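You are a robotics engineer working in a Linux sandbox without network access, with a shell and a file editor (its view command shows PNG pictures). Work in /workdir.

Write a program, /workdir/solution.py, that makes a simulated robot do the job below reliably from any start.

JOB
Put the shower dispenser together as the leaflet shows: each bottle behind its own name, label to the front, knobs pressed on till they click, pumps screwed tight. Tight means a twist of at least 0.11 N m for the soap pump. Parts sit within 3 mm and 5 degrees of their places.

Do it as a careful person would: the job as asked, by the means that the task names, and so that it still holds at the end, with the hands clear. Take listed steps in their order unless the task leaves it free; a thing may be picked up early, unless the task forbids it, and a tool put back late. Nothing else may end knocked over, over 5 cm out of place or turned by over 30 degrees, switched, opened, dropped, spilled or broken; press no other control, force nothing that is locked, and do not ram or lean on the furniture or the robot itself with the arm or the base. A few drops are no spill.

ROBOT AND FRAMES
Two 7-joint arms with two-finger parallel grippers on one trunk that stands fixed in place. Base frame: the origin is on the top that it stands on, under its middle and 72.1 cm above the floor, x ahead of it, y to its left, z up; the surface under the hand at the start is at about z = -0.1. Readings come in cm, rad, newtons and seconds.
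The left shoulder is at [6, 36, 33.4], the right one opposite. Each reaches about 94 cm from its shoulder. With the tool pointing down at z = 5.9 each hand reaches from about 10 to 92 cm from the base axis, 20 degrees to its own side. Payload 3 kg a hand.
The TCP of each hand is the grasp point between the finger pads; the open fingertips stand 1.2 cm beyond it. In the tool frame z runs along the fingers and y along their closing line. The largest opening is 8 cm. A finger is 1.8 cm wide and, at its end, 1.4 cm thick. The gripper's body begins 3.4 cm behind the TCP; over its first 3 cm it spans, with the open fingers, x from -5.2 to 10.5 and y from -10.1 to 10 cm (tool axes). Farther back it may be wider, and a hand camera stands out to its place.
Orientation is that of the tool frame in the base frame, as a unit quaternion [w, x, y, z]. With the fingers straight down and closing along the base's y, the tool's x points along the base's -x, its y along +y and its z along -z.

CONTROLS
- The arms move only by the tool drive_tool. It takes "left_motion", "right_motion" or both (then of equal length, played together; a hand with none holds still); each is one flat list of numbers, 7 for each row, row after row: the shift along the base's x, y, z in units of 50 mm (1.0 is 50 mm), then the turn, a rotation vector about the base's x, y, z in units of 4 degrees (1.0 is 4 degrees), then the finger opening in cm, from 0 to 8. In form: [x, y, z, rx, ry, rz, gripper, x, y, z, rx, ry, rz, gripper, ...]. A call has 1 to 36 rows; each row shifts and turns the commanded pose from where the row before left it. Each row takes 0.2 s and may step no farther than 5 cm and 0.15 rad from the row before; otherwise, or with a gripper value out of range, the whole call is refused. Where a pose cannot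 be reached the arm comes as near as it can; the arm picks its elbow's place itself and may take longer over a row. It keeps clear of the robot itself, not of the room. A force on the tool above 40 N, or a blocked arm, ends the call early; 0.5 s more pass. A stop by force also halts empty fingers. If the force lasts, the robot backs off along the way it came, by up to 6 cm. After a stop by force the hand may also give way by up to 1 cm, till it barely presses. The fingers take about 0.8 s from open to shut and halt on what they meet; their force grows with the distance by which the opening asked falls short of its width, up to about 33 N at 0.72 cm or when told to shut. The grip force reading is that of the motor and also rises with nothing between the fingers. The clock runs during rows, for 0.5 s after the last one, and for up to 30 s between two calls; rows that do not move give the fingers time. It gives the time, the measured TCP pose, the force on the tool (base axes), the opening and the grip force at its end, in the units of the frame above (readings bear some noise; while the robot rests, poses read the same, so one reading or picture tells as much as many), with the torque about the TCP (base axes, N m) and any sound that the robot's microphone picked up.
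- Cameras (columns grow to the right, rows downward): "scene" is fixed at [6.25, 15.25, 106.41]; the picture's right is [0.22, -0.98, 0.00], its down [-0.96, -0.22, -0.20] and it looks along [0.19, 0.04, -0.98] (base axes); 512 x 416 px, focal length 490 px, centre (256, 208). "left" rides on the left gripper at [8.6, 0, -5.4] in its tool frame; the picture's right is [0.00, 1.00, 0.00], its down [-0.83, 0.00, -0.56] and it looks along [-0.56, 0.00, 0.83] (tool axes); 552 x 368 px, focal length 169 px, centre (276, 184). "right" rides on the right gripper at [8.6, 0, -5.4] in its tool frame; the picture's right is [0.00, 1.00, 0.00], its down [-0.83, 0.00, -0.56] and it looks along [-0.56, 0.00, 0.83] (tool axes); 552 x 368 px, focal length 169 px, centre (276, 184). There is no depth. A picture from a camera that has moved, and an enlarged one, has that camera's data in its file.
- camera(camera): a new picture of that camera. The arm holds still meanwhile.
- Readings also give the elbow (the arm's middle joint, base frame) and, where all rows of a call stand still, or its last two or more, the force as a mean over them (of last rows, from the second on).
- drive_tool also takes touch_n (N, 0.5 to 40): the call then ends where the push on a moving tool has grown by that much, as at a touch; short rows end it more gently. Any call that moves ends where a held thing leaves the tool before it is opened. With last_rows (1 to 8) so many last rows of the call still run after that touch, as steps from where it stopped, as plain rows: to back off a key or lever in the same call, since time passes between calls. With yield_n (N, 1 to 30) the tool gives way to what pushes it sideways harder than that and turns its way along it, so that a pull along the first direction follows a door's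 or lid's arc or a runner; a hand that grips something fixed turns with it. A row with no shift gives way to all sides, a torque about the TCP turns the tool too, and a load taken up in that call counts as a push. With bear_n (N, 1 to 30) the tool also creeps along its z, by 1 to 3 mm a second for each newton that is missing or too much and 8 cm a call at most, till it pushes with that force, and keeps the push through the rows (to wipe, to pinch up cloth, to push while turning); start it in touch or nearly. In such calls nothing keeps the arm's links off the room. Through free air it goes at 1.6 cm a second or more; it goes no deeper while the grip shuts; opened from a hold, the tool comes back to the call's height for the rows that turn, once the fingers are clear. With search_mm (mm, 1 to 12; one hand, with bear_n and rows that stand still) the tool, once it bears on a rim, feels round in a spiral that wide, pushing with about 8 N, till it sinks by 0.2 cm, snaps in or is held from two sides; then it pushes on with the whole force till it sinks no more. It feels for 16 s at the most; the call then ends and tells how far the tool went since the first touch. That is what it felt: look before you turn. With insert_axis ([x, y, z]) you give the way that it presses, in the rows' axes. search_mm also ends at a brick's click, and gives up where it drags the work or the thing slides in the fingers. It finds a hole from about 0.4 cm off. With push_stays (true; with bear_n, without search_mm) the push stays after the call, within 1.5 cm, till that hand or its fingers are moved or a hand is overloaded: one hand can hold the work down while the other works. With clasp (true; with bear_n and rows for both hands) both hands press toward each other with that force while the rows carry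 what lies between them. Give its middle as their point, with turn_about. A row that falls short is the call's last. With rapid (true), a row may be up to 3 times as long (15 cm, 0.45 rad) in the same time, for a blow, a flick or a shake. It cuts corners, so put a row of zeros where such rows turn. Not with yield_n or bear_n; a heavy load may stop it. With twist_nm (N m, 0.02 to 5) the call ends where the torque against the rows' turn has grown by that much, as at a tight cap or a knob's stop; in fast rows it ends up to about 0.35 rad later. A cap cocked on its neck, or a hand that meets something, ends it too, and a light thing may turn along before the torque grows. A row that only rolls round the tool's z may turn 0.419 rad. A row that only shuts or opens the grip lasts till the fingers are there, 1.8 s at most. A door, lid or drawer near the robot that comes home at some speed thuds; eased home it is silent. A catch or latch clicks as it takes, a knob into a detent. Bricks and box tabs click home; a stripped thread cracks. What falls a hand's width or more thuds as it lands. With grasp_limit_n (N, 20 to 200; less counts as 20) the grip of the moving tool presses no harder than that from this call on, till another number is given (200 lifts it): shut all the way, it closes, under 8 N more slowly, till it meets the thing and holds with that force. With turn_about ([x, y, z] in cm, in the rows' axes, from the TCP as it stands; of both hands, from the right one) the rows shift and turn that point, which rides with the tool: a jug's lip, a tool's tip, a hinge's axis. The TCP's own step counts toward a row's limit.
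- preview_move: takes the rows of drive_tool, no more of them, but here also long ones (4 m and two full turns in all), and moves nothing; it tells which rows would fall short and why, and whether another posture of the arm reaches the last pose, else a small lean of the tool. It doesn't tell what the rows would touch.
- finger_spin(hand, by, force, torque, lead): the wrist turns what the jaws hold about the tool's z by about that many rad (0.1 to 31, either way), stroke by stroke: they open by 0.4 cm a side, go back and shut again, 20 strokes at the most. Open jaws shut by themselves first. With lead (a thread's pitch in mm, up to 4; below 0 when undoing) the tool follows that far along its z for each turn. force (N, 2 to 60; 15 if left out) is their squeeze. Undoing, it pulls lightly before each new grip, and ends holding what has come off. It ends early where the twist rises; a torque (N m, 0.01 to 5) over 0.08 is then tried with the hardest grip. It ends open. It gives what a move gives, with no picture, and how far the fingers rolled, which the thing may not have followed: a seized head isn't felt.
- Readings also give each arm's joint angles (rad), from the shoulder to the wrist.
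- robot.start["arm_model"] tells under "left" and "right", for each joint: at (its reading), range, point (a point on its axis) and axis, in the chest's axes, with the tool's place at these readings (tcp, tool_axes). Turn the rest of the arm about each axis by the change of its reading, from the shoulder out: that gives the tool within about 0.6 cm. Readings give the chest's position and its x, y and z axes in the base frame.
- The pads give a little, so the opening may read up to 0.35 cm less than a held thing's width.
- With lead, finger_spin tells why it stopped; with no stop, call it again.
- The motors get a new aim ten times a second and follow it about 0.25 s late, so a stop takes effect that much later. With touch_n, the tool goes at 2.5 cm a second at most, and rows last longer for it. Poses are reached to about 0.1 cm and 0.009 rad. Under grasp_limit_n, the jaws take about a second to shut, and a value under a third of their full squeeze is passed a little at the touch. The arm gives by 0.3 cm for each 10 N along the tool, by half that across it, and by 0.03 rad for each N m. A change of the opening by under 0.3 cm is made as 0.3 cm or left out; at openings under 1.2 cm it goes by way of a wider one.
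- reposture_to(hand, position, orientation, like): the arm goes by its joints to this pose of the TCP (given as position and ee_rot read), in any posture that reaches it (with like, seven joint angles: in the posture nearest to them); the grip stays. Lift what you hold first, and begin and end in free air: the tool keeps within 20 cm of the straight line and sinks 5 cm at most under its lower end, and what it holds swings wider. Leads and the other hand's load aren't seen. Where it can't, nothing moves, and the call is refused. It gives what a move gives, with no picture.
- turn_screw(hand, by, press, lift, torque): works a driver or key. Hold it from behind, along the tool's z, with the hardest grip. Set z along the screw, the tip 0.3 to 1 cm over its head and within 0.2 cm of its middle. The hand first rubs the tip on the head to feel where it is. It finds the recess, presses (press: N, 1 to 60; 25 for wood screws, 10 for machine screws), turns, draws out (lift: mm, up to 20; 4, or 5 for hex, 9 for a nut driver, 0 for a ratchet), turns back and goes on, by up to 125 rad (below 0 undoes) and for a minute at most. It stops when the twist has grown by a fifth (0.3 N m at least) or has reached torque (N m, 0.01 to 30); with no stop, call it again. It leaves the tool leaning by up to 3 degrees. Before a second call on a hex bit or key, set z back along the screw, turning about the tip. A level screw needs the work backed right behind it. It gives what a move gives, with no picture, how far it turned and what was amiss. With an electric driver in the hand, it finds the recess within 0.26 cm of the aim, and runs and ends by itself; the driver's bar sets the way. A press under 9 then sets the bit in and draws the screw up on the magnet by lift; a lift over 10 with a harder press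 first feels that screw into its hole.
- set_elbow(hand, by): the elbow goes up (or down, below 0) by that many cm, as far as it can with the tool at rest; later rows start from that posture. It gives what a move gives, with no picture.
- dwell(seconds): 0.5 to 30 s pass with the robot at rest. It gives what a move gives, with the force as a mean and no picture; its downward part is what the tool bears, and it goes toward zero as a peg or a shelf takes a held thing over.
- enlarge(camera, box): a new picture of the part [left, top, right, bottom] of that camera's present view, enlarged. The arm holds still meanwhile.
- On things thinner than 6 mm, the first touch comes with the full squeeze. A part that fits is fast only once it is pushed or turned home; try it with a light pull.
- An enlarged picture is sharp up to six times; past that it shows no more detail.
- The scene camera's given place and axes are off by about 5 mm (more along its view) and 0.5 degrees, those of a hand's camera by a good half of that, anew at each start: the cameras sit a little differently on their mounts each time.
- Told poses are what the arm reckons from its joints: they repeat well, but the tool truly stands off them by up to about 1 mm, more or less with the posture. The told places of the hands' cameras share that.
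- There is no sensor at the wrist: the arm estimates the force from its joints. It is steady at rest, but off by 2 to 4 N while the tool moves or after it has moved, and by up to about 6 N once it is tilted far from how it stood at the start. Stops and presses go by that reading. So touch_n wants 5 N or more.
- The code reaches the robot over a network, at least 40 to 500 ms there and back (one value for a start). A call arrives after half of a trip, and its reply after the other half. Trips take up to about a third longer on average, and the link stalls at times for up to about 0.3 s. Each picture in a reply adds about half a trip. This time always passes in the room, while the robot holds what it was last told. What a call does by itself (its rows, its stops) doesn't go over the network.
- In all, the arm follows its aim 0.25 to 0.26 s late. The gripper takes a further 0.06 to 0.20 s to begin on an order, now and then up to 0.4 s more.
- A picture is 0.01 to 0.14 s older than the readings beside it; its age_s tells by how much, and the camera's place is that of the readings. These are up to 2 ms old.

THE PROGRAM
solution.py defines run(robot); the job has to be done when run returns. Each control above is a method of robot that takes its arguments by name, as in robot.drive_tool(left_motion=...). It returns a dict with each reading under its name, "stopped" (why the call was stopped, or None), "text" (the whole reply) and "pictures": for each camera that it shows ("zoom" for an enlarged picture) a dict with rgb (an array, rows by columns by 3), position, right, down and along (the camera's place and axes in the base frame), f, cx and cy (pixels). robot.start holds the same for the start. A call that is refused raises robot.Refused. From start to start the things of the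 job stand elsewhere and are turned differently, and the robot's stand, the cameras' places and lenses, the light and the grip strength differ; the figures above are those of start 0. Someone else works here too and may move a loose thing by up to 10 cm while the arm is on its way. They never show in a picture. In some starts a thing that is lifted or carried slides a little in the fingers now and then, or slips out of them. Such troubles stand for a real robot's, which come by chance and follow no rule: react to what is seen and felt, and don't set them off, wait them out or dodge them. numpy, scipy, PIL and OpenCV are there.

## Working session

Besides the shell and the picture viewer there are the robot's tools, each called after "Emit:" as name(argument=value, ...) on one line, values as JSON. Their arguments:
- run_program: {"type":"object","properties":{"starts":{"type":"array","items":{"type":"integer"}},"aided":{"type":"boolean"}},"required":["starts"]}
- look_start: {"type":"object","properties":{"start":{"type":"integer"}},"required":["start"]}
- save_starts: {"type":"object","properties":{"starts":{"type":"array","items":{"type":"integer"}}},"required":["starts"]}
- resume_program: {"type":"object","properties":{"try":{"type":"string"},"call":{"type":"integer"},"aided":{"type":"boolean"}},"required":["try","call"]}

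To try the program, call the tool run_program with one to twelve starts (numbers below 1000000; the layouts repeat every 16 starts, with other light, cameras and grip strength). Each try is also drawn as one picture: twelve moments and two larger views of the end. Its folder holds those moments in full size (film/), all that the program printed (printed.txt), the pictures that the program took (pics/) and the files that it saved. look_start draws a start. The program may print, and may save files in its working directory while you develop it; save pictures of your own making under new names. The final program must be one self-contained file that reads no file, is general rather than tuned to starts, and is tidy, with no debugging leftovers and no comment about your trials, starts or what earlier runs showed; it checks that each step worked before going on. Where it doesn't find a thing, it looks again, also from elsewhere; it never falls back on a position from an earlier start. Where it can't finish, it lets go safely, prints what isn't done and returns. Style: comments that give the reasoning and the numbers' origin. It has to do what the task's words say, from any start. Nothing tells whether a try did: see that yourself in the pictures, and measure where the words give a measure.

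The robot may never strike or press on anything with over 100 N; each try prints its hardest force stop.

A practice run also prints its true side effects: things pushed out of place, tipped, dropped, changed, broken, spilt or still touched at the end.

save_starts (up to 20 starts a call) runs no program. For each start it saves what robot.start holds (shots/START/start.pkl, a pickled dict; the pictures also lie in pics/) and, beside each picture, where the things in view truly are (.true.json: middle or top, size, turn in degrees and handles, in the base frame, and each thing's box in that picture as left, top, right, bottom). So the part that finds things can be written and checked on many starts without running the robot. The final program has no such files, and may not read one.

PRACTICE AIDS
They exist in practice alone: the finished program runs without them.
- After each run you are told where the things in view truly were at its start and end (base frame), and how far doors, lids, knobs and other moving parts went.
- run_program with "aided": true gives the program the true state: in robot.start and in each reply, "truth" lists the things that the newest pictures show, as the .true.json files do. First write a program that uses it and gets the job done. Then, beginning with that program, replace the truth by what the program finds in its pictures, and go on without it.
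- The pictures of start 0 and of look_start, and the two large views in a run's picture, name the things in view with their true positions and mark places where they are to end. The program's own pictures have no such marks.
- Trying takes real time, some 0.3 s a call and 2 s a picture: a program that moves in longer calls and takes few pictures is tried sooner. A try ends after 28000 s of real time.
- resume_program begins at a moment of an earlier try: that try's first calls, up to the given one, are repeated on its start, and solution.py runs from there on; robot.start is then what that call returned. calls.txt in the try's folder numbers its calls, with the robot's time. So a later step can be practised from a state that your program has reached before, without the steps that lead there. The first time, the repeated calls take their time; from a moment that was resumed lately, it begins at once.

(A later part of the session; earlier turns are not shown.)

```bash
cd /workdir; cat src/75_survey.py
```

```text
# ---------------------------------------------------------------------------
# Keeping track of where things are
# ---------------------------------------------------------------------------

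def patch(half_wide, y, low, high):
    """Sample points on an upright face."""
    return np.array([(x, y, z) for x in np.linspace(-half_wide, half_wide, 9) for z in np.linspace(low, high, 5)])


class Survey:
    """Finds the kit on the table, and keeps the things' poses up to date."""

    FOUND = 0.3         # a search score that only the thing itself reaches
    CLEAR = 0.45        # ... and that it reaches only in its true pose
    SEEN = 0.5          # a rightly placed shape finds over 0.6 of its edges, a misplaced one under 0.4

    def __init__(self, kit, eyes):
        self.kit, self.eyes, self.body, self.room = kit, eyes, eyes.body, eyes.room
        self.first = [eyes.view(picture, camera) for camera, picture in eyes.robot.start["pictures"].items()]
        self.room.table, self.room.width = find_table(self.first)

    def begin(self):
        """Find the table, calibrate the cameras, and find all things. What stands tall comes first."""
        kit, room, eyes = self.kit, self.room, self.eyes
        views = self.overview()
        for hand in HANDS:
            eyes.find_fingers(hand, [view for view in self.first + views if view.camera == hand])
        room.table, room.width = find_table([view for view in self.first + views if view.camera != "scene"])
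        views += [view for view in self.first if view.camera == "scene"]
        dump('survey.pkl', [raw(v) for v in views]) #DEV
        self.find((kit.leaflet, kit.caddy), views)
        self.locate(kit.leaflet, kit.caddy)
        room.cruise = BOTTLE_HIGH
        views += self.calibrate()
        for part in kit.parts:
            part.lose()
        self.find((*kit.bottles, kit.bar, kit.dish, *kit.pumps), views)
        self.locate(*kit.bottles, kit.bar, kit.dish, *kit.pumps)
        self.find_rack(views)
        self.find(kit.knobs, views)
        self.locate(*kit.knobs)
        more = itertools.accumulate([view] for view in self.side_views(kit.caddy, kit.caddy.corners()))
        if not kit.bottles[0].seats and not any(self.read_names(views) for views in more):
            raise Trouble("the names on the caddy could not be read")
        room.bar_rest = kit.bar.pose
        for t in kit.things: print(t.name, P(t.pose), getattr(t, 'facing', '')) #DEV

    def overview(self):
        """Pictures nearly straight down, from over four spots of the table."""
        room, eyes, views = self.room, self.eyes, []
        for hand, across in (("left", 30), ("right", -4), ("right", -32), ("left", 10)):
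            yaws = heading(room.table) + rad([-50, -25, 0, 25, 50])
            if eyes.stand_over(hand, apply(room.table, (-46, across, 0)), (44, 50), yaws, (0.3, 0.5), (0, 0.15)):
                views.append(eyes.wide(hand))
        return views

    def hands_for(self, spot):
        """An empty hand first, then the one with the spot nearer to the middle of its reach."""
        body = self.body
        return sorted(HANDS, key=lambda hand: (body.load[hand] is not None,
                                               abs(np.linalg.norm((spot - body.arms[hand].shoulder)[:2]) - 48)))

    def looks(self, thing):
        """Fresh pictures: of where the thing last was, then of the nearest places that none has shown well yet."""
        eyes, room = self.eyes, self.room
        spots = room.spots(2.5, 3.0) + UP
        spots = spots[Blocks(room.placed() + self.body.fixed).gap(spots[:, None], 0.0) > 0.9]
        last = apply(room.table, (-46, 0, 0)) if thing.last_pose is None else apply(thing.last_pose, thing.shape.middle)
        odds = np.exp(-np.linalg.norm((spots - last)[:, :2], axis=1) / 12)
        nearness = np.exp(-np.sum((spots[:, None, :2] - spots[:, :2]) ** 2, 2) / 50)
        spot, yaws = np.r_[last[:2], room.level + 1], heading(room.table) + rad(np.arange(-120, 121, 30))
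        for count in range(14):
            around = spot + box(-0.8, 0.8, -0.8, 0.8, 0, 0.5)

            def suits(eye):
                return count == 0 or room.share_in_sight(eye, around, thing) > 0.7

            for behind, hand in itertools.product(((0, 0.2), (0.4, 0.7)), self.hands_for(spot)):
                if eyes.stand_over(hand, spot, (28, 34, 42), yaws, (0.2, 0.45), behind, suits):
                    view = eyes.wide(hand)
                    yield [view, eyes.close(hand, spot[None], 12.0), eyes.wide("scene")]
                    hidden = cv2.dilate(eyes.hidden(view, thing).astype(np.uint8), np.ones((7, 7), np.uint8))
                    shown = view.shows(spots) & (sample(hidden, view.project(spots)) == 0)
                    ranges = np.linalg.norm(spots[shown] - view.pose[:3, 3], axis=1)
                    odds[shown] *= np.interp(ranges, (35, 60), (0.03, 1))   # from 45 cm a knob is only 7 pixels wide
                    break
            odds *= 1 - np.exp(-np.sum((spots - spot) ** 2, 1) / 50)
            spot = spots[np.argmax(odds * (nearness @ odds))]

    def locate(self, *things):
        """Go looking for those of the things whose place isn't known. That may show that others have moved too."""
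        for reviewing in (True, False):
            for thing in things:
                if thing.pose is None:
                    self.seek(thing, reviewing)

    def seek(self, thing, reviewing):
        examined = []
        for count, views in enumerate(self.looks(thing)):
            for moved in self.review(views[0]) if reviewing else ():
                self.find([moved], views, self.CLEAR)
            if thing in self.kit.parts:
                score, guess = self.eyes.search(thing, views, thing.rests)
                print('seek', thing.name, round(score, 2), P(guess)) #DEV
                # On top of something it isn't found as a thing on the table, so its last place is examined too.
                guesses = [guess] * bool(score > 0.8 * self.FOUND) + [thing.last_pose] * (count == 0)
                for guess in guesses:
                    if thing.pose is None and guess is not None and all(apart(guess, other) > 3 for other in examined):
                        examined.append(guess)
                        self.examine(thing, guess)
            else:
                self.find([thing], views)
            if thing.pose is not None:
                return
        raise Trouble(f"the {thing.name} is nowhere to be seen")

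    def examine(self, part, guess):
        """Find out from three sides how a part lies that was dropped, pushed or moved."""
        around = np.vstack([apply(guess, part.shape.corners)] * 2)
        around[len(around) // 2:, 2] = self.room.level
        views = list(itertools.islice(self.side_views(part, around, 3.0), 3))
        dump(f'ex_{self.eyes.robot.n}.pkl', (self.kit.parts.index(part), guess, [raw(v) for v in views])); checkpoint(self.eyes, f'x{self.eyes.robot.n}') #DEV
        known = self.kit.caddy.pose is not None
        if len(views) > 1 and not (known and self.find_in_seat(part, views)):
            self.find_anyhow(part, guess, views)
        seat = self.kit.seat_under(part) if known and part.pose is not None else None
        # A dish that has dropped in may rest with one end on the lip. Pictures hardly tell, so it is laid in anew.
        if seat is not None and (part.shape is not DISH or part.doubts):
            self.kit.put(part, seat)
            part.done = part.shape not in (KNOB, PUMP)
            part.clicked = part.shape is KNOB and self.body.catches > sum(knob.clicked for knob in self.kit.knobs)

    def find_in_seat(self, part, views):
        """Colours tell little in a seat, but edges do: a full one shows over 0.75 of them, an empty one under 0.6."""
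        for _, seat in distinct(part, [(0, self.kit.caddy.pose @ seat) for seat in self.kit.free_seats(part)], 3):
            pose, support = self.eyes.measure(part, seat, views, (0.1, 0.1, 0.1, 0, 0, 0), (0.2, 0), slack=0.03)
            print('   in seat?', part.name, round(support, 2), P(pose)) #DEV
            if support > 0.68 and all(view.shows(apply(pose, part.shape.points)).mean() > 0.4 for view in views):
                part.askew, part.fallen = True, False
                self.note(part, pose, views)
                return True
        return False

    def find_anyhow(self, part, guess, views):
        """Look for a part that may lie any way near the guess."""
        eyes = self.eyes
        score, pose = eyes.search_freely(part, views, guess)
        print('examined', part.name, round(score, 2), P(pose)) #DEV
        for v in views: show(v, [(part.shape, pose)], 'exam') #DEV
        if score < self.CLEAR:
            return
        if part.shape is DISH and not self.ribs_agree(pose, views):
            pose = eyes.measure_freely(part, pose @ DISH.turned_over, views)[0]
            print('   turned over', P(pose)) #DEV
        pose = shift(z=max(0, self.room.level - apply(pose, part.shape.corners)[:, 2].min())) @ pose
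        usual = shift(*pose[:2, 3], self.room.level) @ spin(z=heading(pose)) @ part.rests[0]
        usual, support = eyes.measure(part, usual, views, reaches=(0.6, 0.3, 0.1, 0), slack=0.03)
        part.fallen = tilt(pose) > part.STEEPEST
        # It most likely stands as usual, so any other pose has to fit better than that.
        part.askew = part.fallen or eyes.measure_freely(part, pose, views)[1] > support + 0.04
        self.note(part, pose if part.askew else usual, views)

    @staticmethod
    def ribs_agree(pose, views):
        """Whether the dish's ribs show on the side that this pose takes for its top. Its outline hardly tells."""
        along, votes = np.linspace(-7, 7, 141), 0.0
        for view in views:
            line = sample(view.smooth(0.8).mean(2), view.project(apply(pose, np.outer(along, (1, 0, 0)) + DISH.middle)))
            line -= ndimage.gaussian_filter1d(line, 8)
            ripple = abs(np.mean(line * np.exp(2j * np.pi * along / RIB_PITCH)))    # 0.03 to 0.11 where they show
            votes += (ripple - 0.015) * unit(view.pose[:3, 3] - pose[:3, 3]) @ pose[:3, 2]
            print('   ripple', round(ripple, 3)) #DEV
        return votes > 0

    def review(self, view):
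        """Check the loose things that this picture shows well. Returns those that are no longer there."""
        held = [load[0] for load in self.body.load.values() if load]
        gone = []
        for part in self.kit.parts:
            if part.pose is not None and part.seat is None and part not in held:
                score, share = likeness(view, part, part.pose, self.eyes.hidden(view, part))
                sight = view.pose[:3, 3] - part.middle
                if share > 0.7 and np.linalg.norm(sight) < min(40, 2.2 * sight[2]):
                    if score < 0.35: print('   review', part.name, round(score, 2), round(share, 2)) #DEV
                    if score < 0.25:
                        gone.append(part)
        for part in gone:
            part.lose()
        return gone

    def find(self, things, views, enough=FOUND):
        """Look for things that stand in their usual way."""
        for thing in things:
            score, pose = self.eyes.search(self.kit.dispenser() if thing.shape is CADDY else thing, views)
            print('find', thing.name, round(score, 2), P(pose)) #DEV
            if score > enough:
                self.note(thing, pose, views)
                thing.askew = thing.fallen = False
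            else:
                thing.lose()

    def confirm(self, part, view, roughly=False):
        """Measure the part anew, and raise Trouble unless it is about where it was taken to be."""
        planned, middle = part.pose, part.middle
        if roughly:
            score, share = likeness(view, part, planned, self.eyes.hidden(view, part))
            if share < 0.6 or score > 0.55 or part.askew:
                return
        if not part.askew:
            self.find([part], [view])
        if part.askew or part.pose is None:
            # Against other things its colour may not tell, but its edges still do.
            spread = (0.3, 0.3, 0.02, 0.02, 0.02, 0.1)
            pose, support = self.eyes.measure(part, planned, [view], spread, (0.5, 0.2, 0), frame(middle))
            print('   confirm', P(pose), round(support, 2)) #DEV
            part.pose = pose if support > self.SEEN else None
        show(view, [(part.shape, planned if part.pose is None else part.pose)], 'pick') #DEV
        if part.pose is None or not part.has_stayed(planned, part.pose):
            part.last_pose = planned
            part.lose()
            raise Trouble(f"the {part.name} is not where it was")
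        if roughly:
            part.pose = part.aligned(planned, part.pose)

    def note(self, thing, pose, views):
        """Take a newly found pose. Of those that look alike, keep the one nearest to the old."""
        stayed = thing.pose is not None and thing.has_stayed(thing.pose, pose)
        thing.pose = pose = thing.aligned(pose, thing.pose) if stayed else pose
        if thing.shape is CADDY:
            self.kit.move_caddy(pose)
        if thing.shape is BOTTLE:
            thing.clues *= stayed
            self.read_label(thing, views)

    def find_rack(self, views):
        """The rack is as brown as the table, so it is found from the pumps that stand in it."""
        kit = self.kit
        spots = np.array([pump.pose[:2, 3] for pump in kit.pumps])
        along = np.linalg.svd(spots - spots.mean(0))[2][0]
        guess = shift(*spots.mean(0), self.room.level) @ spin(z=np.arctan2(along[1], along[0]))
        kit.rack.pose = self.eyes.measure(kit.rack, guess, views, (0.3, 0.3, 0, 0, 0, 0.03), (0.4, 0))[0]
        for pump in kit.pumps:
            pump.bearers = [kit.rack]

    def calibrate(self):
        """Both hand cameras see their own fingers, and the caddy from its front left and front right."""
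        eyes, caddy, fingers, views, around = self.eyes, self.kit.caddy, [], [], []
        before = {hand: eyes.mount_error[hand].copy() for hand in HANDS}
        for hand in HANDS:
            front = heading(caddy.pose) + np.pi / 2
            for yaws, behind in (((-75, -55, -35), (0.1, 0.4, 0.7)), ((10, 30, 50), (0.6, 0.8))):
                if eyes.stand_over(hand, caddy.middle, (23, 27), front + rad(yaws), (-0.2, 0, 0.25), behind) \
                        or eyes.stand_over(hand, caddy.middle, (25, 32), front + 2 * rad(yaws)):
                    views.append(eyes.close(hand, caddy.corners(), 1.5))
                fingers += eyes.finger_views(hand)
            around.append(eyes.wide(hand))
        dump('cal.pkl', [[raw(v) for v in vs] for vs in (fingers, views, around)]) #DEV
        support = eyes.calibrate(fingers, caddy, views) if views else 0
        print('cal', support, {h: np.round(e * [1, 1, 1, 57, 57, 57], 2) for h, e in eyes.mount_error.items()}, P(caddy.pose)) #DEV
        if support < self.SEEN:
            for hand in HANDS:
                eyes.mount_error[hand][:] = before[hand]
            caddy.lose()
            raise Trouble("the pictures of the caddy do not agree")
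        self.room.level = caddy.pose[2, 3]
        self.read_names(views)
        return around

    def face_colour(self, thing, pose, points, colour, views):
        """How much a face that looks along -y has this colour, and how many pixels show it."""
        total = pixels = 0.0
        spots = apply(pose, points)
        for view in views:
            sight = view.pose[:3, 3] - spots.mean(0)
            slant = -unit(sight) @ pose[:3, 1]
            shown = view.shows(spots, self.room.placed([thing]))
            shown &= sample(view.robot.astype(np.uint8), view.project(spots)) == 0
            if slant > 0.2 and shown.mean() > 0.5 and view.camera != "scene":
                area = np.ptp(points, axis=0)[[0, 2]].prod() * slant * shown.mean() * view.f ** 2 / (sight @ sight)
                total += area * sample(view.colours[colour], view.project(spots[shown])).mean()
                pixels += area
        return total / max(pixels, 1e-6), pixels

    def read_names(self, views):
        """Each name plate has the colour of its bottle."""
        caddy, bottles = self.kit.caddy, self.kit.bottles
        shares = np.array([[self.face_colour(caddy, caddy.pose @ shift(x), patch(2.7, -0.8, 2.9, 3.7), bottle.colour,
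                                             views)[0] for x in (-PITCH, 0, PITCH)] for bottle in bottles])
        print('names', shares.round(2).tolist()) #DEV
        order = max(itertools.permutations(range(3)), key=lambda slots: shares[range(3), slots].sum())
        if np.sort(shares[range(3), order])[1] > 0.25:
            for bottle, slot in zip(bottles, order):
                bottle.seats = [shift((slot - 1) * PITCH, ROW_Y, FLOOR)]
        return bool(bottles[0].seats)

    def read_label(self, bottle, views):
        """Turn the bottle's pose so that -y is the side most likely to have the label."""
        sides = [bottle.pose @ spin(z=k * np.pi / 2) for k in range(4)]
        bare, pixels = np.array([self.face_colour(bottle, side, patch(1.5, -2.62, 5.3, 7.2), bottle.colour, views)
                                 for side in sides]).T
        # A few pixels can mislead; some hundreds settle it.
        clues = (1 - 2 * bare) * np.minimum(pixels / 400, 1)
        clues = np.where(np.abs(clues) > 0.8 * np.abs(bottle.clues), clues, bottle.clues)
        print('   label', bottle.name, bare, pixels.round(), clues) #DEV
        front = int(np.argmax(clues + (0.1, 0, 0, 0)))
        bottle.pose, bottle.clues = sides[front], np.roll(clues, -front)

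    def side_views(self, thing, points, spare=2.0):
        """Oblique pictures of these points, going round from the robot's side; if it is cramped, from farther off."""
        middle, used = (points.min(0) + points.max(0)) / 2, []

        def suits(eye):
            return all(np.linalg.norm(eye - earlier) > 0.4 * eye[2] for earlier in used) \
                and self.room.share_in_sight(eye, points[::1 + len(points) // 40], thing) > least

        near, far = ((23, 30), (0.45, 0.7)), ((28, 36, 46), (0.1, 0.3, 0.55, 0.9))
        for (heights, behind), least in ((near, 0.7), (far, 0.7), (far, 0.3)):
            for side in (0, 90, -90, 180, 45, -45):
                yaws = heading(self.room.table) + rad(side + np.array([0, 25, -25]))
                for hand in self.hands_for(middle):
                    if self.eyes.stand_over(hand, middle, heights, yaws, (-0.2, 0.1), behind, suits):
                        self.body.set_opening(hand, 8)
                        view = self.eyes.close(hand, points, spare)
                        used.append(view.pose[:3, 3])
                        yield view
                        break

    def find_label(self, bottle):
        """Go round the bottle until its front is known. In a corner that may fail; it is then moved into the open."""
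        for view in () if bottle.facing else self.side_views(bottle, bottle.corners()):
            self.confirm(bottle, view)
            if bottle.facing:
                break

    def measure_caddy(self, hand, good_view=False):
        """A partial view tells the caddy's heading badly, so it keeps the old one unless it has plainly been moved."""
        caddy, eyes = self.kit.caddy, self.eyes
        views, riders = [eyes.close(hand, caddy.corners(), 1.0)], self.kit.seated()
        pose, support = eyes.measure(caddy, caddy.pose, views, (0.5, 0.5, 0.03, 0, 0, 0.05 if good_view else 0.001),
                                     (0.4, 0.15, 0), riders=riders)
        moved, better = eyes.measure(caddy, caddy.pose, views, (2, 2, 0.03, 0, 0, 0.2), (1.8, 0.9, 0.4, 0),
                                     riders=riders)
        print('   caddy', P(inverse(caddy.pose) @ pose), round(support, 2), P(inverse(caddy.pose) @ moved), round(better, 2)) #DEV
        if max(support, better) < self.SEEN:
            self.kit.lose_caddy()
            raise Trouble("the caddy is not where it was")
        self.kit.move_caddy(moved if better > support + 0.06 else pose)
        show(views[0], [(t.shape, t.pose) for t in [caddy, *self.kit.seated()]], 'caddy', self.room) #DEV

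    def view_seated(self, part):
        """A close picture of a part in the caddy: best from the front, but a pump from the side, for its nozzle."""
        front = heading(self.kit.caddy.pose) + np.pi / 2
        best = ((55, 70, 85), (0.1, 0.3)) if part.shape is PUMP else ((5, 20, 40), (0.45, 0.65))
        signs = (-1) ** part.doubts if part.doubts else (1, -1)
        for sides, behind in (best, ((30, 50, 70, 100), (0, 0.25, 0.5))):
            for hand in sorted(HANDS, key=lambda hand: apart(self.body.tool(hand), part.pose)):
                if self.eyes.stand_over(hand, part.middle, (25, 30), front + rad(np.outer(signs, sides).ravel()),
                                        (-0.1, 0.2), behind):
                    self.body.set_opening(hand, 8)
                    self.measure_caddy(hand, good_view=True)
                    return self.eyes.close(hand, part.corners()[part.corners()[:, 2] > part.pose[2, 3] - 1], 1.5)
        raise NoWay(f"no hand can get a view of the {part.name}")

    def nozzle_lag(self, pump, view):
        """How far a seated pump has stayed behind the turn that the fingers gave it."""
        body = [(Shape(PUMP.solids[:3]), pump.pose)]
        hidden = view.robot | covered(view, body + [(PUMP, other.pose) for other in self.kit.pumps
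                                                    if other.seat is not None and other is not pump])
        nozzle = Thing("nozzle", NOZZLE, "dark", [])
        sighting = Sighting(view, NOZZLE, lambda x: inverse(view.pose) @ pump.pose @ spin(z=x[0]), body)
        # The nozzle meets a finger at 47 degrees, so it cannot lag much more than that.
        angles = rad(np.arange(-16, 65, 2))
        scores = [sighting.support([angle]) + np.prod(likeness(view, nozzle, pump.pose @ spin(z=angle), hidden))
                  for angle in angles]
        print('   nozzle', np.round(scores, 1)[::2]) #DEV
        return fit([sighting], [1.0], (0.2, 0), angles[[np.argmax(scores)]])[0]

    def is_in_seat(self, part, view):
        """Whether the picture shows the part where it should be, within the 3 mm and 5 degrees allowed.

        One picture tells height and lean badly, so a pose that differs in those has to fit clearly better."""
        yaw = 0.1 if part.period else 0
        pose, support = self.eyes.measure(part, part.pose, [view], (0.3, 0.3, 0.02, 0, 0, yaw), (0.3, 0.1, 0))
        raised, better = self.eyes.measure(part, part.pose, [view], (0.5, 0.5, 0.5, 0.05, 0.05, yaw), (0.8, 0.3, 0))
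        print('   seat', part.name, P(inverse(part.pose) @ pose), round(support, 2), P(inverse(part.pose) @ raised), round(better, 2)) #DEV
        if better > support + 0.13:
            pose, support = raised, better
        show(view, [(part.shape, pose)], 'seat') #DEV
        if part.shape is BOTTLE:
            self.read_label(part, [view])
        return support > 0.35 and apart(pose, part.pose) < 0.3 and angle_between(pose, part.pose) < rad(5)
```

```bash
cd /workdir; cat src/78_handle.py
```

```text
# ---------------------------------------------------------------------------
# Taking parts and setting them down
# ---------------------------------------------------------------------------

class Handling:
    GAPE = 1.4          # how much wider than a part the fingers open to take it
    LOOSE = 0.7         # ... and to let it go
    HOME = 0.25         # a part that stops higher than this above its seat isn't in (3 mm are allowed)
    ELBOW_ROOM = 20.0   # round a fallen part: half the hand's width, and as much for its lean
    TOUCH = 7.0         # N; the force estimate is off by up to 4 N in motion

    def __init__(self, survey):
        self.survey, self.kit, self.eyes = survey, survey.kit, survey.eyes
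        self.body, self.room = survey.body, survey.room
        self.tried = []     # (hand, posture) of the ways tried with the present part
        self.uses = 0       # how often it has been offered to its seat since it was gripped
        self.misses = 0     # how often the fingers have failed to get hold of something

    def clear_of(self, part, pose, tool):
        """How far the hand has to go straight up to be off the part, or the part out of what it stands in."""
        fingers = apply(pose, part.shape.corners)[:, 2].max() - tool[2, 3] + 1.9
        caddy = self.kit.caddy.pose
        if min(apart(pose, caddy @ seat) for seat in part.seats) < 4:
            return max(fingers, part.entry + 0.6)
        if part.shape is PUMP and tilt(pose) < 0.5:
            return TUBE + 0.8
        return fingers

    def dips(self, hand, part, poses, holds, spare):
        """Body.dips for each pose of the part and hold on it. Equal tool poses are planned once."""
        goals = np.array(poses) @ np.array(holds)
        keys = np.round(goals[:, :3].reshape(len(goals), -1), 2) + 0.0
        _, first, back = np.unique(keys, axis=0, return_index=True, return_inverse=True)
        heights = [self.clear_of(part, poses[k % len(poses)], goals[k]) for k in first]
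        openings = np.array([part.span_at(holds[k % len(holds)]) + spare for k in first])
        costs, joints = self.body.dips(hand, goals[first], heights, openings, self.body.surroundings(part))
        return costs[back.ravel()], joints[back.ravel()]

    def picks(self, part, cornered=False):
        """(cost, hand, hold, postures) of each way to take the part, the cheapest first."""
        found, holds = [], part.present_holds(cornered)
        for hand in HANDS * bool(holds):
            costs, joints = self.dips(hand, part, [part.pose], [hold for _, hold in holds], self.GAPE)
            found += [(cost + extra, hand, hold, postures)
                      for (extra, hold), cost, postures in zip(holds, costs, joints) if np.isfinite(cost)]
        if not cornered and sum(pick[0] < 3 for pick in found) < 5:
            return self.picks(part, True)
        return sorted(found, key=lambda pick: pick[0])

    def costs(self, hand, part, holds, poses, spare):
        """A table of what it costs to have the part in each of these holds (rows) at each of these poses."""
        costs = self.dips(hand, part, list(poses) * len(holds), [hold for hold in holds for _ in poses], spare)[0]
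        return costs.reshape(len(holds), -1)

    def ways(self, part, picks, targets, onward=0.0):
        """Those picks with which the part can go to one of the targets, at their whole cost, the cheapest first."""
        found = []
        for hand in HANDS:
            own = [pick for pick in picks if pick[1] == hand]
            if own and len(targets):
                ends = (self.costs(hand, part, [pick[2] for pick in own], targets, self.LOOSE) + onward).min(1)
                found += [(pick[0] + end, *pick[1:]) for pick, end in zip(own, ends) if np.isfinite(end)]
        return sorted(found, key=lambda way: way[0])

    def relays(self, part, picks):
        """Like ways, to a spot on the table."""
        best = [pick for hand in HANDS for pick in [pick for pick in picks if pick[1] == hand][:16]]
        return picks and self.ways(part, best, *self.stations(part, *picks[0][1:3]))

    def free_spots(self, part, hands, rest=np.eye(4)):
        """Poses with room all round, well within these hands' reach. A pump stands only in the rack."""
        room, body, kit = self.room, self.body, self.kit
        yaws = np.array([spin(z=heading(kit.caddy.pose) + yaw) for yaw in ALL_ROUND]) @ rest
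        if part.shape is PUMP and tilt(rest) < 0.5:
            others = [pump.pose for pump in kit.pumps if pump is not part and pump.pose is not None]
            return np.vstack([frame(hole) @ yaws for hole in apply(kit.rack.pose, RACK_HOLES)
                              if all(apart(frame(hole), pose) > 2 for pose in others)])
        spots = room.spots(4.0, 14.0)
        poses = np.array([frame(spot) @ yaws for spot in spots])
        blocks = Blocks(room.placed([part]) + [(BAR, room.bar_rest)] + body.fixed)
        balls = carried(poses.reshape(-1, 4, 4), load_balls(part.shape, np.eye(4)))
        gaps = blocks.gap(*balls, 8.0).reshape(len(spots), -1)
        unease = sum(np.maximum(np.abs(np.linalg.norm((spots - body.arms[hand].shoulder)[:, :2], axis=1) - 51) - 12, 0)
                     for hand in hands) - 2 * gaps.max(1)
        # The camera's boom is in the way of spots close to it or behind it.
        unease += np.maximum(10 - spots[:, 0], 0) + 2 * np.maximum(26 - np.hypot(*spots[:, :2].T), 0)
        for other in kit.parts:
            if other.fallen and other is not part and other.pose is not None:
                unease += 3 * np.maximum(self.ELBOW_ROOM + 3 - np.linalg.norm(spots - other.middle, axis=1), 0)
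        chosen = []
        for k in np.argsort(unease):
            if len(chosen) < 5 and gaps[k].max() > 2 and np.all(np.linalg.norm(spots[chosen] - spots[k], axis=1) > 9):
                chosen.append(k)
        return poses[chosen][gaps[chosen] > 2]

    def stations(self, part, hand, hold):
        """Poses in which this hand might leave the part, and what it would cost to get it from each to its seat."""
        extras, holds = (np.array(column) for column in zip(*part.holds))
        seats = [self.kit.caddy.pose @ seat for seat in self.kit.free_seats(part)]
        poses, costs = [], []
        for taker in HANDS if part.is_firm(hold) or not part.fallen else ():
            spots = self.free_spots(part, {hand, taker})
            if len(spots):
                onward = extras + self.costs(taker, part, holds, seats, self.LOOSE).min(1)
                best = np.argsort(onward)[:3]
                poses += list(spots)
                # A spot with no known way on is still better than none.
                totals = onward[best, None] + self.costs(taker, part, holds[best], spots, self.GAPE)
                costs += list(totals.min(0, initial=20))
        if part.fallen:
            least = min(costs, default=0)
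            for extra, rest in part.stopovers(hold):
                # Where the fingertips stand out beyond the part, it is let go that much higher.
                spots = self.free_spots(part, HANDS, shift(z=max(0, FINGERTIP - (rest @ hold)[2, 3])) @ rest)
                poses += list(spots)
                # The more stopovers it has had, the less is to be hoped from another.
                costs += [least + extra * (1 + part.layovers)] * len(spots)
        return poses, np.array(costs)

    def best_first(self, ways):
        """(way, whether to search thoroughly for a route to it): up to eight ways, then the best three again.

        Each one tried counts against those like it, so that retries differ."""
        def repeats(hand, posture):
            return sum(hand == used and np.abs(posture - joints).max() < 0.4 for used, joints in self.tried)

        ways, given = list(ways), []
        for _ in range(min(8, len(ways))):
            way = ways.pop(np.argmin([cost + 0.7 * repeats(hand, postures[0]) for cost, hand, _, postures in ways]))
            self.tried.append((way[1], way[3][0]))
            given.append(way)
            yield way, False
        yield from ((way, True) for way in given[:3])

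    def way_in(self, hand, part, pose, hold, joints, spare):
        """Postures from travelling height down to the hold on the part, or None."""
        body = self.body
        balls = np.vstack([HAND_BALLS, finger_balls(part.span_at(hold) + spare)])
        way = body.way_out(hand, joints[1], [(balls, self.room.blocks([part], [(part.shape, pose)])),
                                             (load_balls(part.shape, inverse(hold)), body.surroundings(part))])
        return way and [*way[::-1], joints[0]]

    def come_near(self, hand, way, thorough):
        """Travel to the start of a way in. Its tool poses from there, or None if the robot won't go it."""
        if way is None:
            return None
        rolled = [way[-1] + angle * (np.arange(7) == 6) for angle in ALL_ROUND[::3]]
        passed = [joints for leg in zip(way, way[1:]) for joints in np.linspace(*leg, 3)]
        try:
            self.body.travel(hand, way[0], passed + rolled, thorough)
        except NoWay as reason:
            print('   no way', reason) #DEV
            return None
        poses = list(self.body.arms[hand].tool_pose(way))
        return poses[1:] if self.body.can_glide(hand, poses[1:] + poses[-2::-1]) else None

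    def approach(self, part, ways):
        """Bring open fingers over the part, in the first of these ways that the robot can go: (hand, hold)."""
        body = self.body
        for (_, hand, hold, joints), thorough in self.best_first(ways):
            print('take', part.name, hand, round(_, 2), P(hold), joints[0]) #DEV
            poses = self.come_near(hand, self.way_in(hand, part, part.pose, hold, joints, self.GAPE), thorough)
            if poses:
                break
        else:
            raise NoWay(f"the {part.name} is out of reach")
        body.set_opening(hand, part.span_at(hold) + self.GAPE)
        view = self.eyes.wide(hand)
        if part.seat is None:
            self.survey.confirm(part, view, roughly=True)
        for gone in self.survey.review(view):
            raise Trouble(f"the {gone.name} is not where it was")
        body.descend(hand, poses[:-1])
        print('   legs', len(poses), 'drift', body.joints(hand) - joints[1]) #DEV
        return hand, hold

    def grip(self, hand, part, hold):
        """Go down to the hold from straight above it, and shut the fingers."""
        body, goal = self.body, part.pose @ hold
        body.glide_exactly(hand, shift(z=body.tool(hand)[2, 3] - goal[2, 3]) @ goal, 0.08)
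        body.step_to(hand, goal, speed=2.5, touch_n=self.TOUCH)
        if apart(body.tool(hand), goal) > 0.25:
            raise Trouble(f"the fingers met something on their way round the {part.name}")
        grip = inverse(body.tool(hand)) @ part.pose
        # At full speed the jaws would hit the dish's thin rim with a jolt.
        body.set_opening(hand, 0, wait=3, grasp_limit_n=30.0 if part.shape is DISH else 200.0)
        print('   width', body.opening(hand)) #DEV
        if not 0.6 * part.width_at(hold) < body.opening(hand) < part.span_at(hold) + 0.3:
            raise Trouble(f"the fingers did not close on the {part.name}")
        body.load[hand], self.uses = (part, grip), 0

    def take(self, part, ways):
        """Grip and lift the part. Returns the hand."""
        planned = part.pose
        hand, hold = self.approach(part, ways)
        self.survey.confirm(part, self.eyes.close(hand, part.corners(), 2.0))
        if angle_between(part.pose, planned) > 0.7:
            raise Trouble(f"the label of the {part.name} is on another side than it seemed")
        try:
            self.grip(hand, part, hold)
        except Trouble:
            # It may not lie as it seemed, all the more if that isn't its usual way.
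            self.misses += 1
            if part.askew or self.misses % 2 == 0:
                part.lose()
            raise
        self.body.rise(hand)
        self.measure_grip(hand)
        return hand

    def measure_grip(self, hand):
        """See how the part really sits in the fingers. The pads leave it little play but along their faces."""
        body, eyes, (part, grip) = self.body, self.eyes, self.body.load[hand]
        if not part.is_firm(inverse(grip)):
            return
        body.settle()
        tool = body.tool(hand)
        part.pose = tool @ grip
        view = eyes.close(hand, part.corners(), 1.0)
        spread = (0.3, 0.05, 0.1, 0.02, 0.05, 0.05 if part.period else 0)
        # A wide search may lock on to edges behind the part, so one that expects no shift competes with it.
        pose, support = max((eyes.measure(part, part.pose, [view], *search, axes=tool) for search in
                             ((spread, (0.6, 0.2, 0, 0)), ((0.06, 0.05, 0.05, 0.01, 0.015, spread[5]), (0.15, 0, 0)))),
                            key=lambda entry: entry[1])
        if support < 0.68:
            # Under the usual 0.7 to 0.85: it may have slid or swung between the pads.
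            wide = eyes.wide(hand)
            slid = [tool @ shift(x, 0, z) @ spin(y=angle) @ grip for x in np.arange(-1.2, 1.3, 0.6)
                    for z in np.arange(-0.5, 1.6, 0.5) for angle in np.sinh(np.linspace(-3, 3, 15)) / 8]
            found = [(likeness(wide, part, trial, wide.robot)[0], trial) for trial in slid]
            for _, trial in sorted(found, key=lambda entry: -entry[0])[:6]:
                trial = eyes.measure(part, trial, [wide], (0.5, 0.05, 0.5, 0.02, 0.2, spread[5]), (0.6, 0.2), tool)[0]
                trial, better = eyes.measure(part, trial, [view], spread, (0.2, 0, 0), tool)
                if better > support + 0.05:
                    pose, support = trial, better
        if angle_between(pose, part.pose) > 0.04:
            # A fit is drawn toward its first guess, so a large turn takes a second one.
            pose = eyes.measure(part, pose, [view], spread, (0.2, 0, 0), tool)[0]
        part.pose, body.load[hand] = pose, (part, inverse(tool) @ pose)
        d = body.load[hand][1] @ inverse(grip); print('   grip', d[:3, 3], np.degrees(turn_vector(d[:3, :3])), round(support, 2)) #DEV
        show(view, [(part.shape, part.pose)], 'grip') #DEV
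        change = body.load[hand][1] @ inverse(grip)
        if apart(change, np.eye(4)) > 0.5 or angle_between(change, np.eye(4)) > 0.15:
            raise Trouble(f"the {part.name} has slid in the fingers, so its way is planned anew")

    def bring(self, hand, targets, onward=0.0):
        """Carry the load to just over the handiest of these poses; returns its index."""
        part, grip = self.body.load[hand]
        if not len(targets):
            raise NoWay(f"there is no free place for the {part.name}")
        raised = [shift(z=0.2) @ target for target in targets]
        costs, joints = self.dips(hand, part, raised, [inverse(grip)], self.LOOSE)
        costs += onward
        ways = [(costs[k], hand, k, joints[k]) for k in np.flatnonzero(np.isfinite(costs))]
        for (_, _, k, _), thorough in self.best_first(ways):
            way = self.way_in(hand, part, raised[k], inverse(grip), joints[k], self.LOOSE)
            poses = self.come_near(hand, way, thorough)
            if poses:
                self.body.descend(hand, poses[:-1])
                print('   legs', len(poses), 'drift', self.body.joints(hand) - joints[k, 1], joints[k, 1]) #DEV
                return k
        raise NoWay(f"the {part.name} cannot be brought to its place as it is held")

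    def hold_at(self, hand, pose):
        self.body.glide_exactly(hand, pose @ inverse(self.body.load[hand][1]))

    def lower(self, hand, pose, beyond=0.5, force=TOUCH, speed=1.5):
        """Let the load down toward a pose until it meets something. Returns how far above it that is."""
        part = self.body.load[hand][0]
        self.body.step(hand, UP * (pose[2, 3] - part.pose[2, 3] - beyond), speed=speed, touch_n=force)
        print('   lowered', P(inverse(pose) @ part.pose), self.body.force(hand), bool(self.body.readings["stopped"])) #DEV
        return part.pose[2, 3] - pose[2, 3]

    def lower_into(self, hand, pose, height, asides, speed=1.5):
        """Let the load down into an opening. Where it bears on a rim, lift it off and try a little to the side."""
        for aside in [(0, 0, 0), *asides]:
            goal = frame(aside) @ pose
            self.hold_at(hand, shift(z=height) @ goal)
            stop = self.lower(hand, goal, speed=speed)
            if stop < self.HOME:
                return
            print('   BESIDE') #DEV
            height = stop + 0.4
            self.body.step(hand, 0.4 * UP, speed=2.0)
        raise Trouble(f"the {self.body.load[hand][0].name} did not go down into its place")

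    def set_down(self, hand):
        """Leave the load on the table or in the rack, to take it anew from there."""
        (part, grip), rack = self.body.load[hand], self.kit.rack
        spots, onward = self.stations(part, hand, inverse(grip))
        try:
            spot = spots[self.bring(hand, spots, onward)]
        except NoWay:
            part.fallen = True      # it may have swung so far in the fingers that they cannot stand it up
            raise
        print('   station', P(spot)) #DEV
        in_rack = part.shape is PUMP and tilt(spot) < 0.5
        if in_rack:
            view = self.eyes.close(hand, rack.corners(), 1.0)
            seen = self.eyes.measure(rack, rack.pose, [view], (0.3, 0.3, 0, 0, 0, 0.01), (0.4, 0.15, 0))[0]
            print('   rack', P(inverse(rack.pose) @ seen)); show(view, [(RACK, seen)], 'rack') #DEV
            spot, rack.pose = seen @ inverse(rack.pose) @ spot, seen
        self.measure_grip(hand)
        if in_rack:
            # The hand's camera hardly tells whether the tube leans toward it, so the tip may be off that way.
            across = unit(np.cross(UP, self.body.tool(hand)[:3, 1]))
            self.lower_into(hand, shift(z=TUBE - 1) @ spot, 2.0, np.outer((0.4, -0.4, 0.8, -0.8), across))
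            self.body.gets_to(hand, shift(z=2.0) @ spot @ inverse(self.body.load[hand][1]), touch_n=self.TOUCH)
        else:
            self.hold_at(hand, shift(z=2.0) @ spot)
        exact = tilt(spot) < 0.1 and not in_rack and part.is_firm(inverse(grip))
        if self.lower(hand, spot, speed=2.0) > (0.4 if exact else TUBE / 2 if in_rack else 2.0):
            raise Trouble(f"something is under the {part.name}")
        self.body.release(hand, self.GAPE)
        part.pose, part.askew, part.fallen = spot, False, False
        self.body.rise(hand)
        part.layovers = part.layovers + 1 if tilt(spot) > 0.1 else 0
        if part.layovers:
            part.lose()
```

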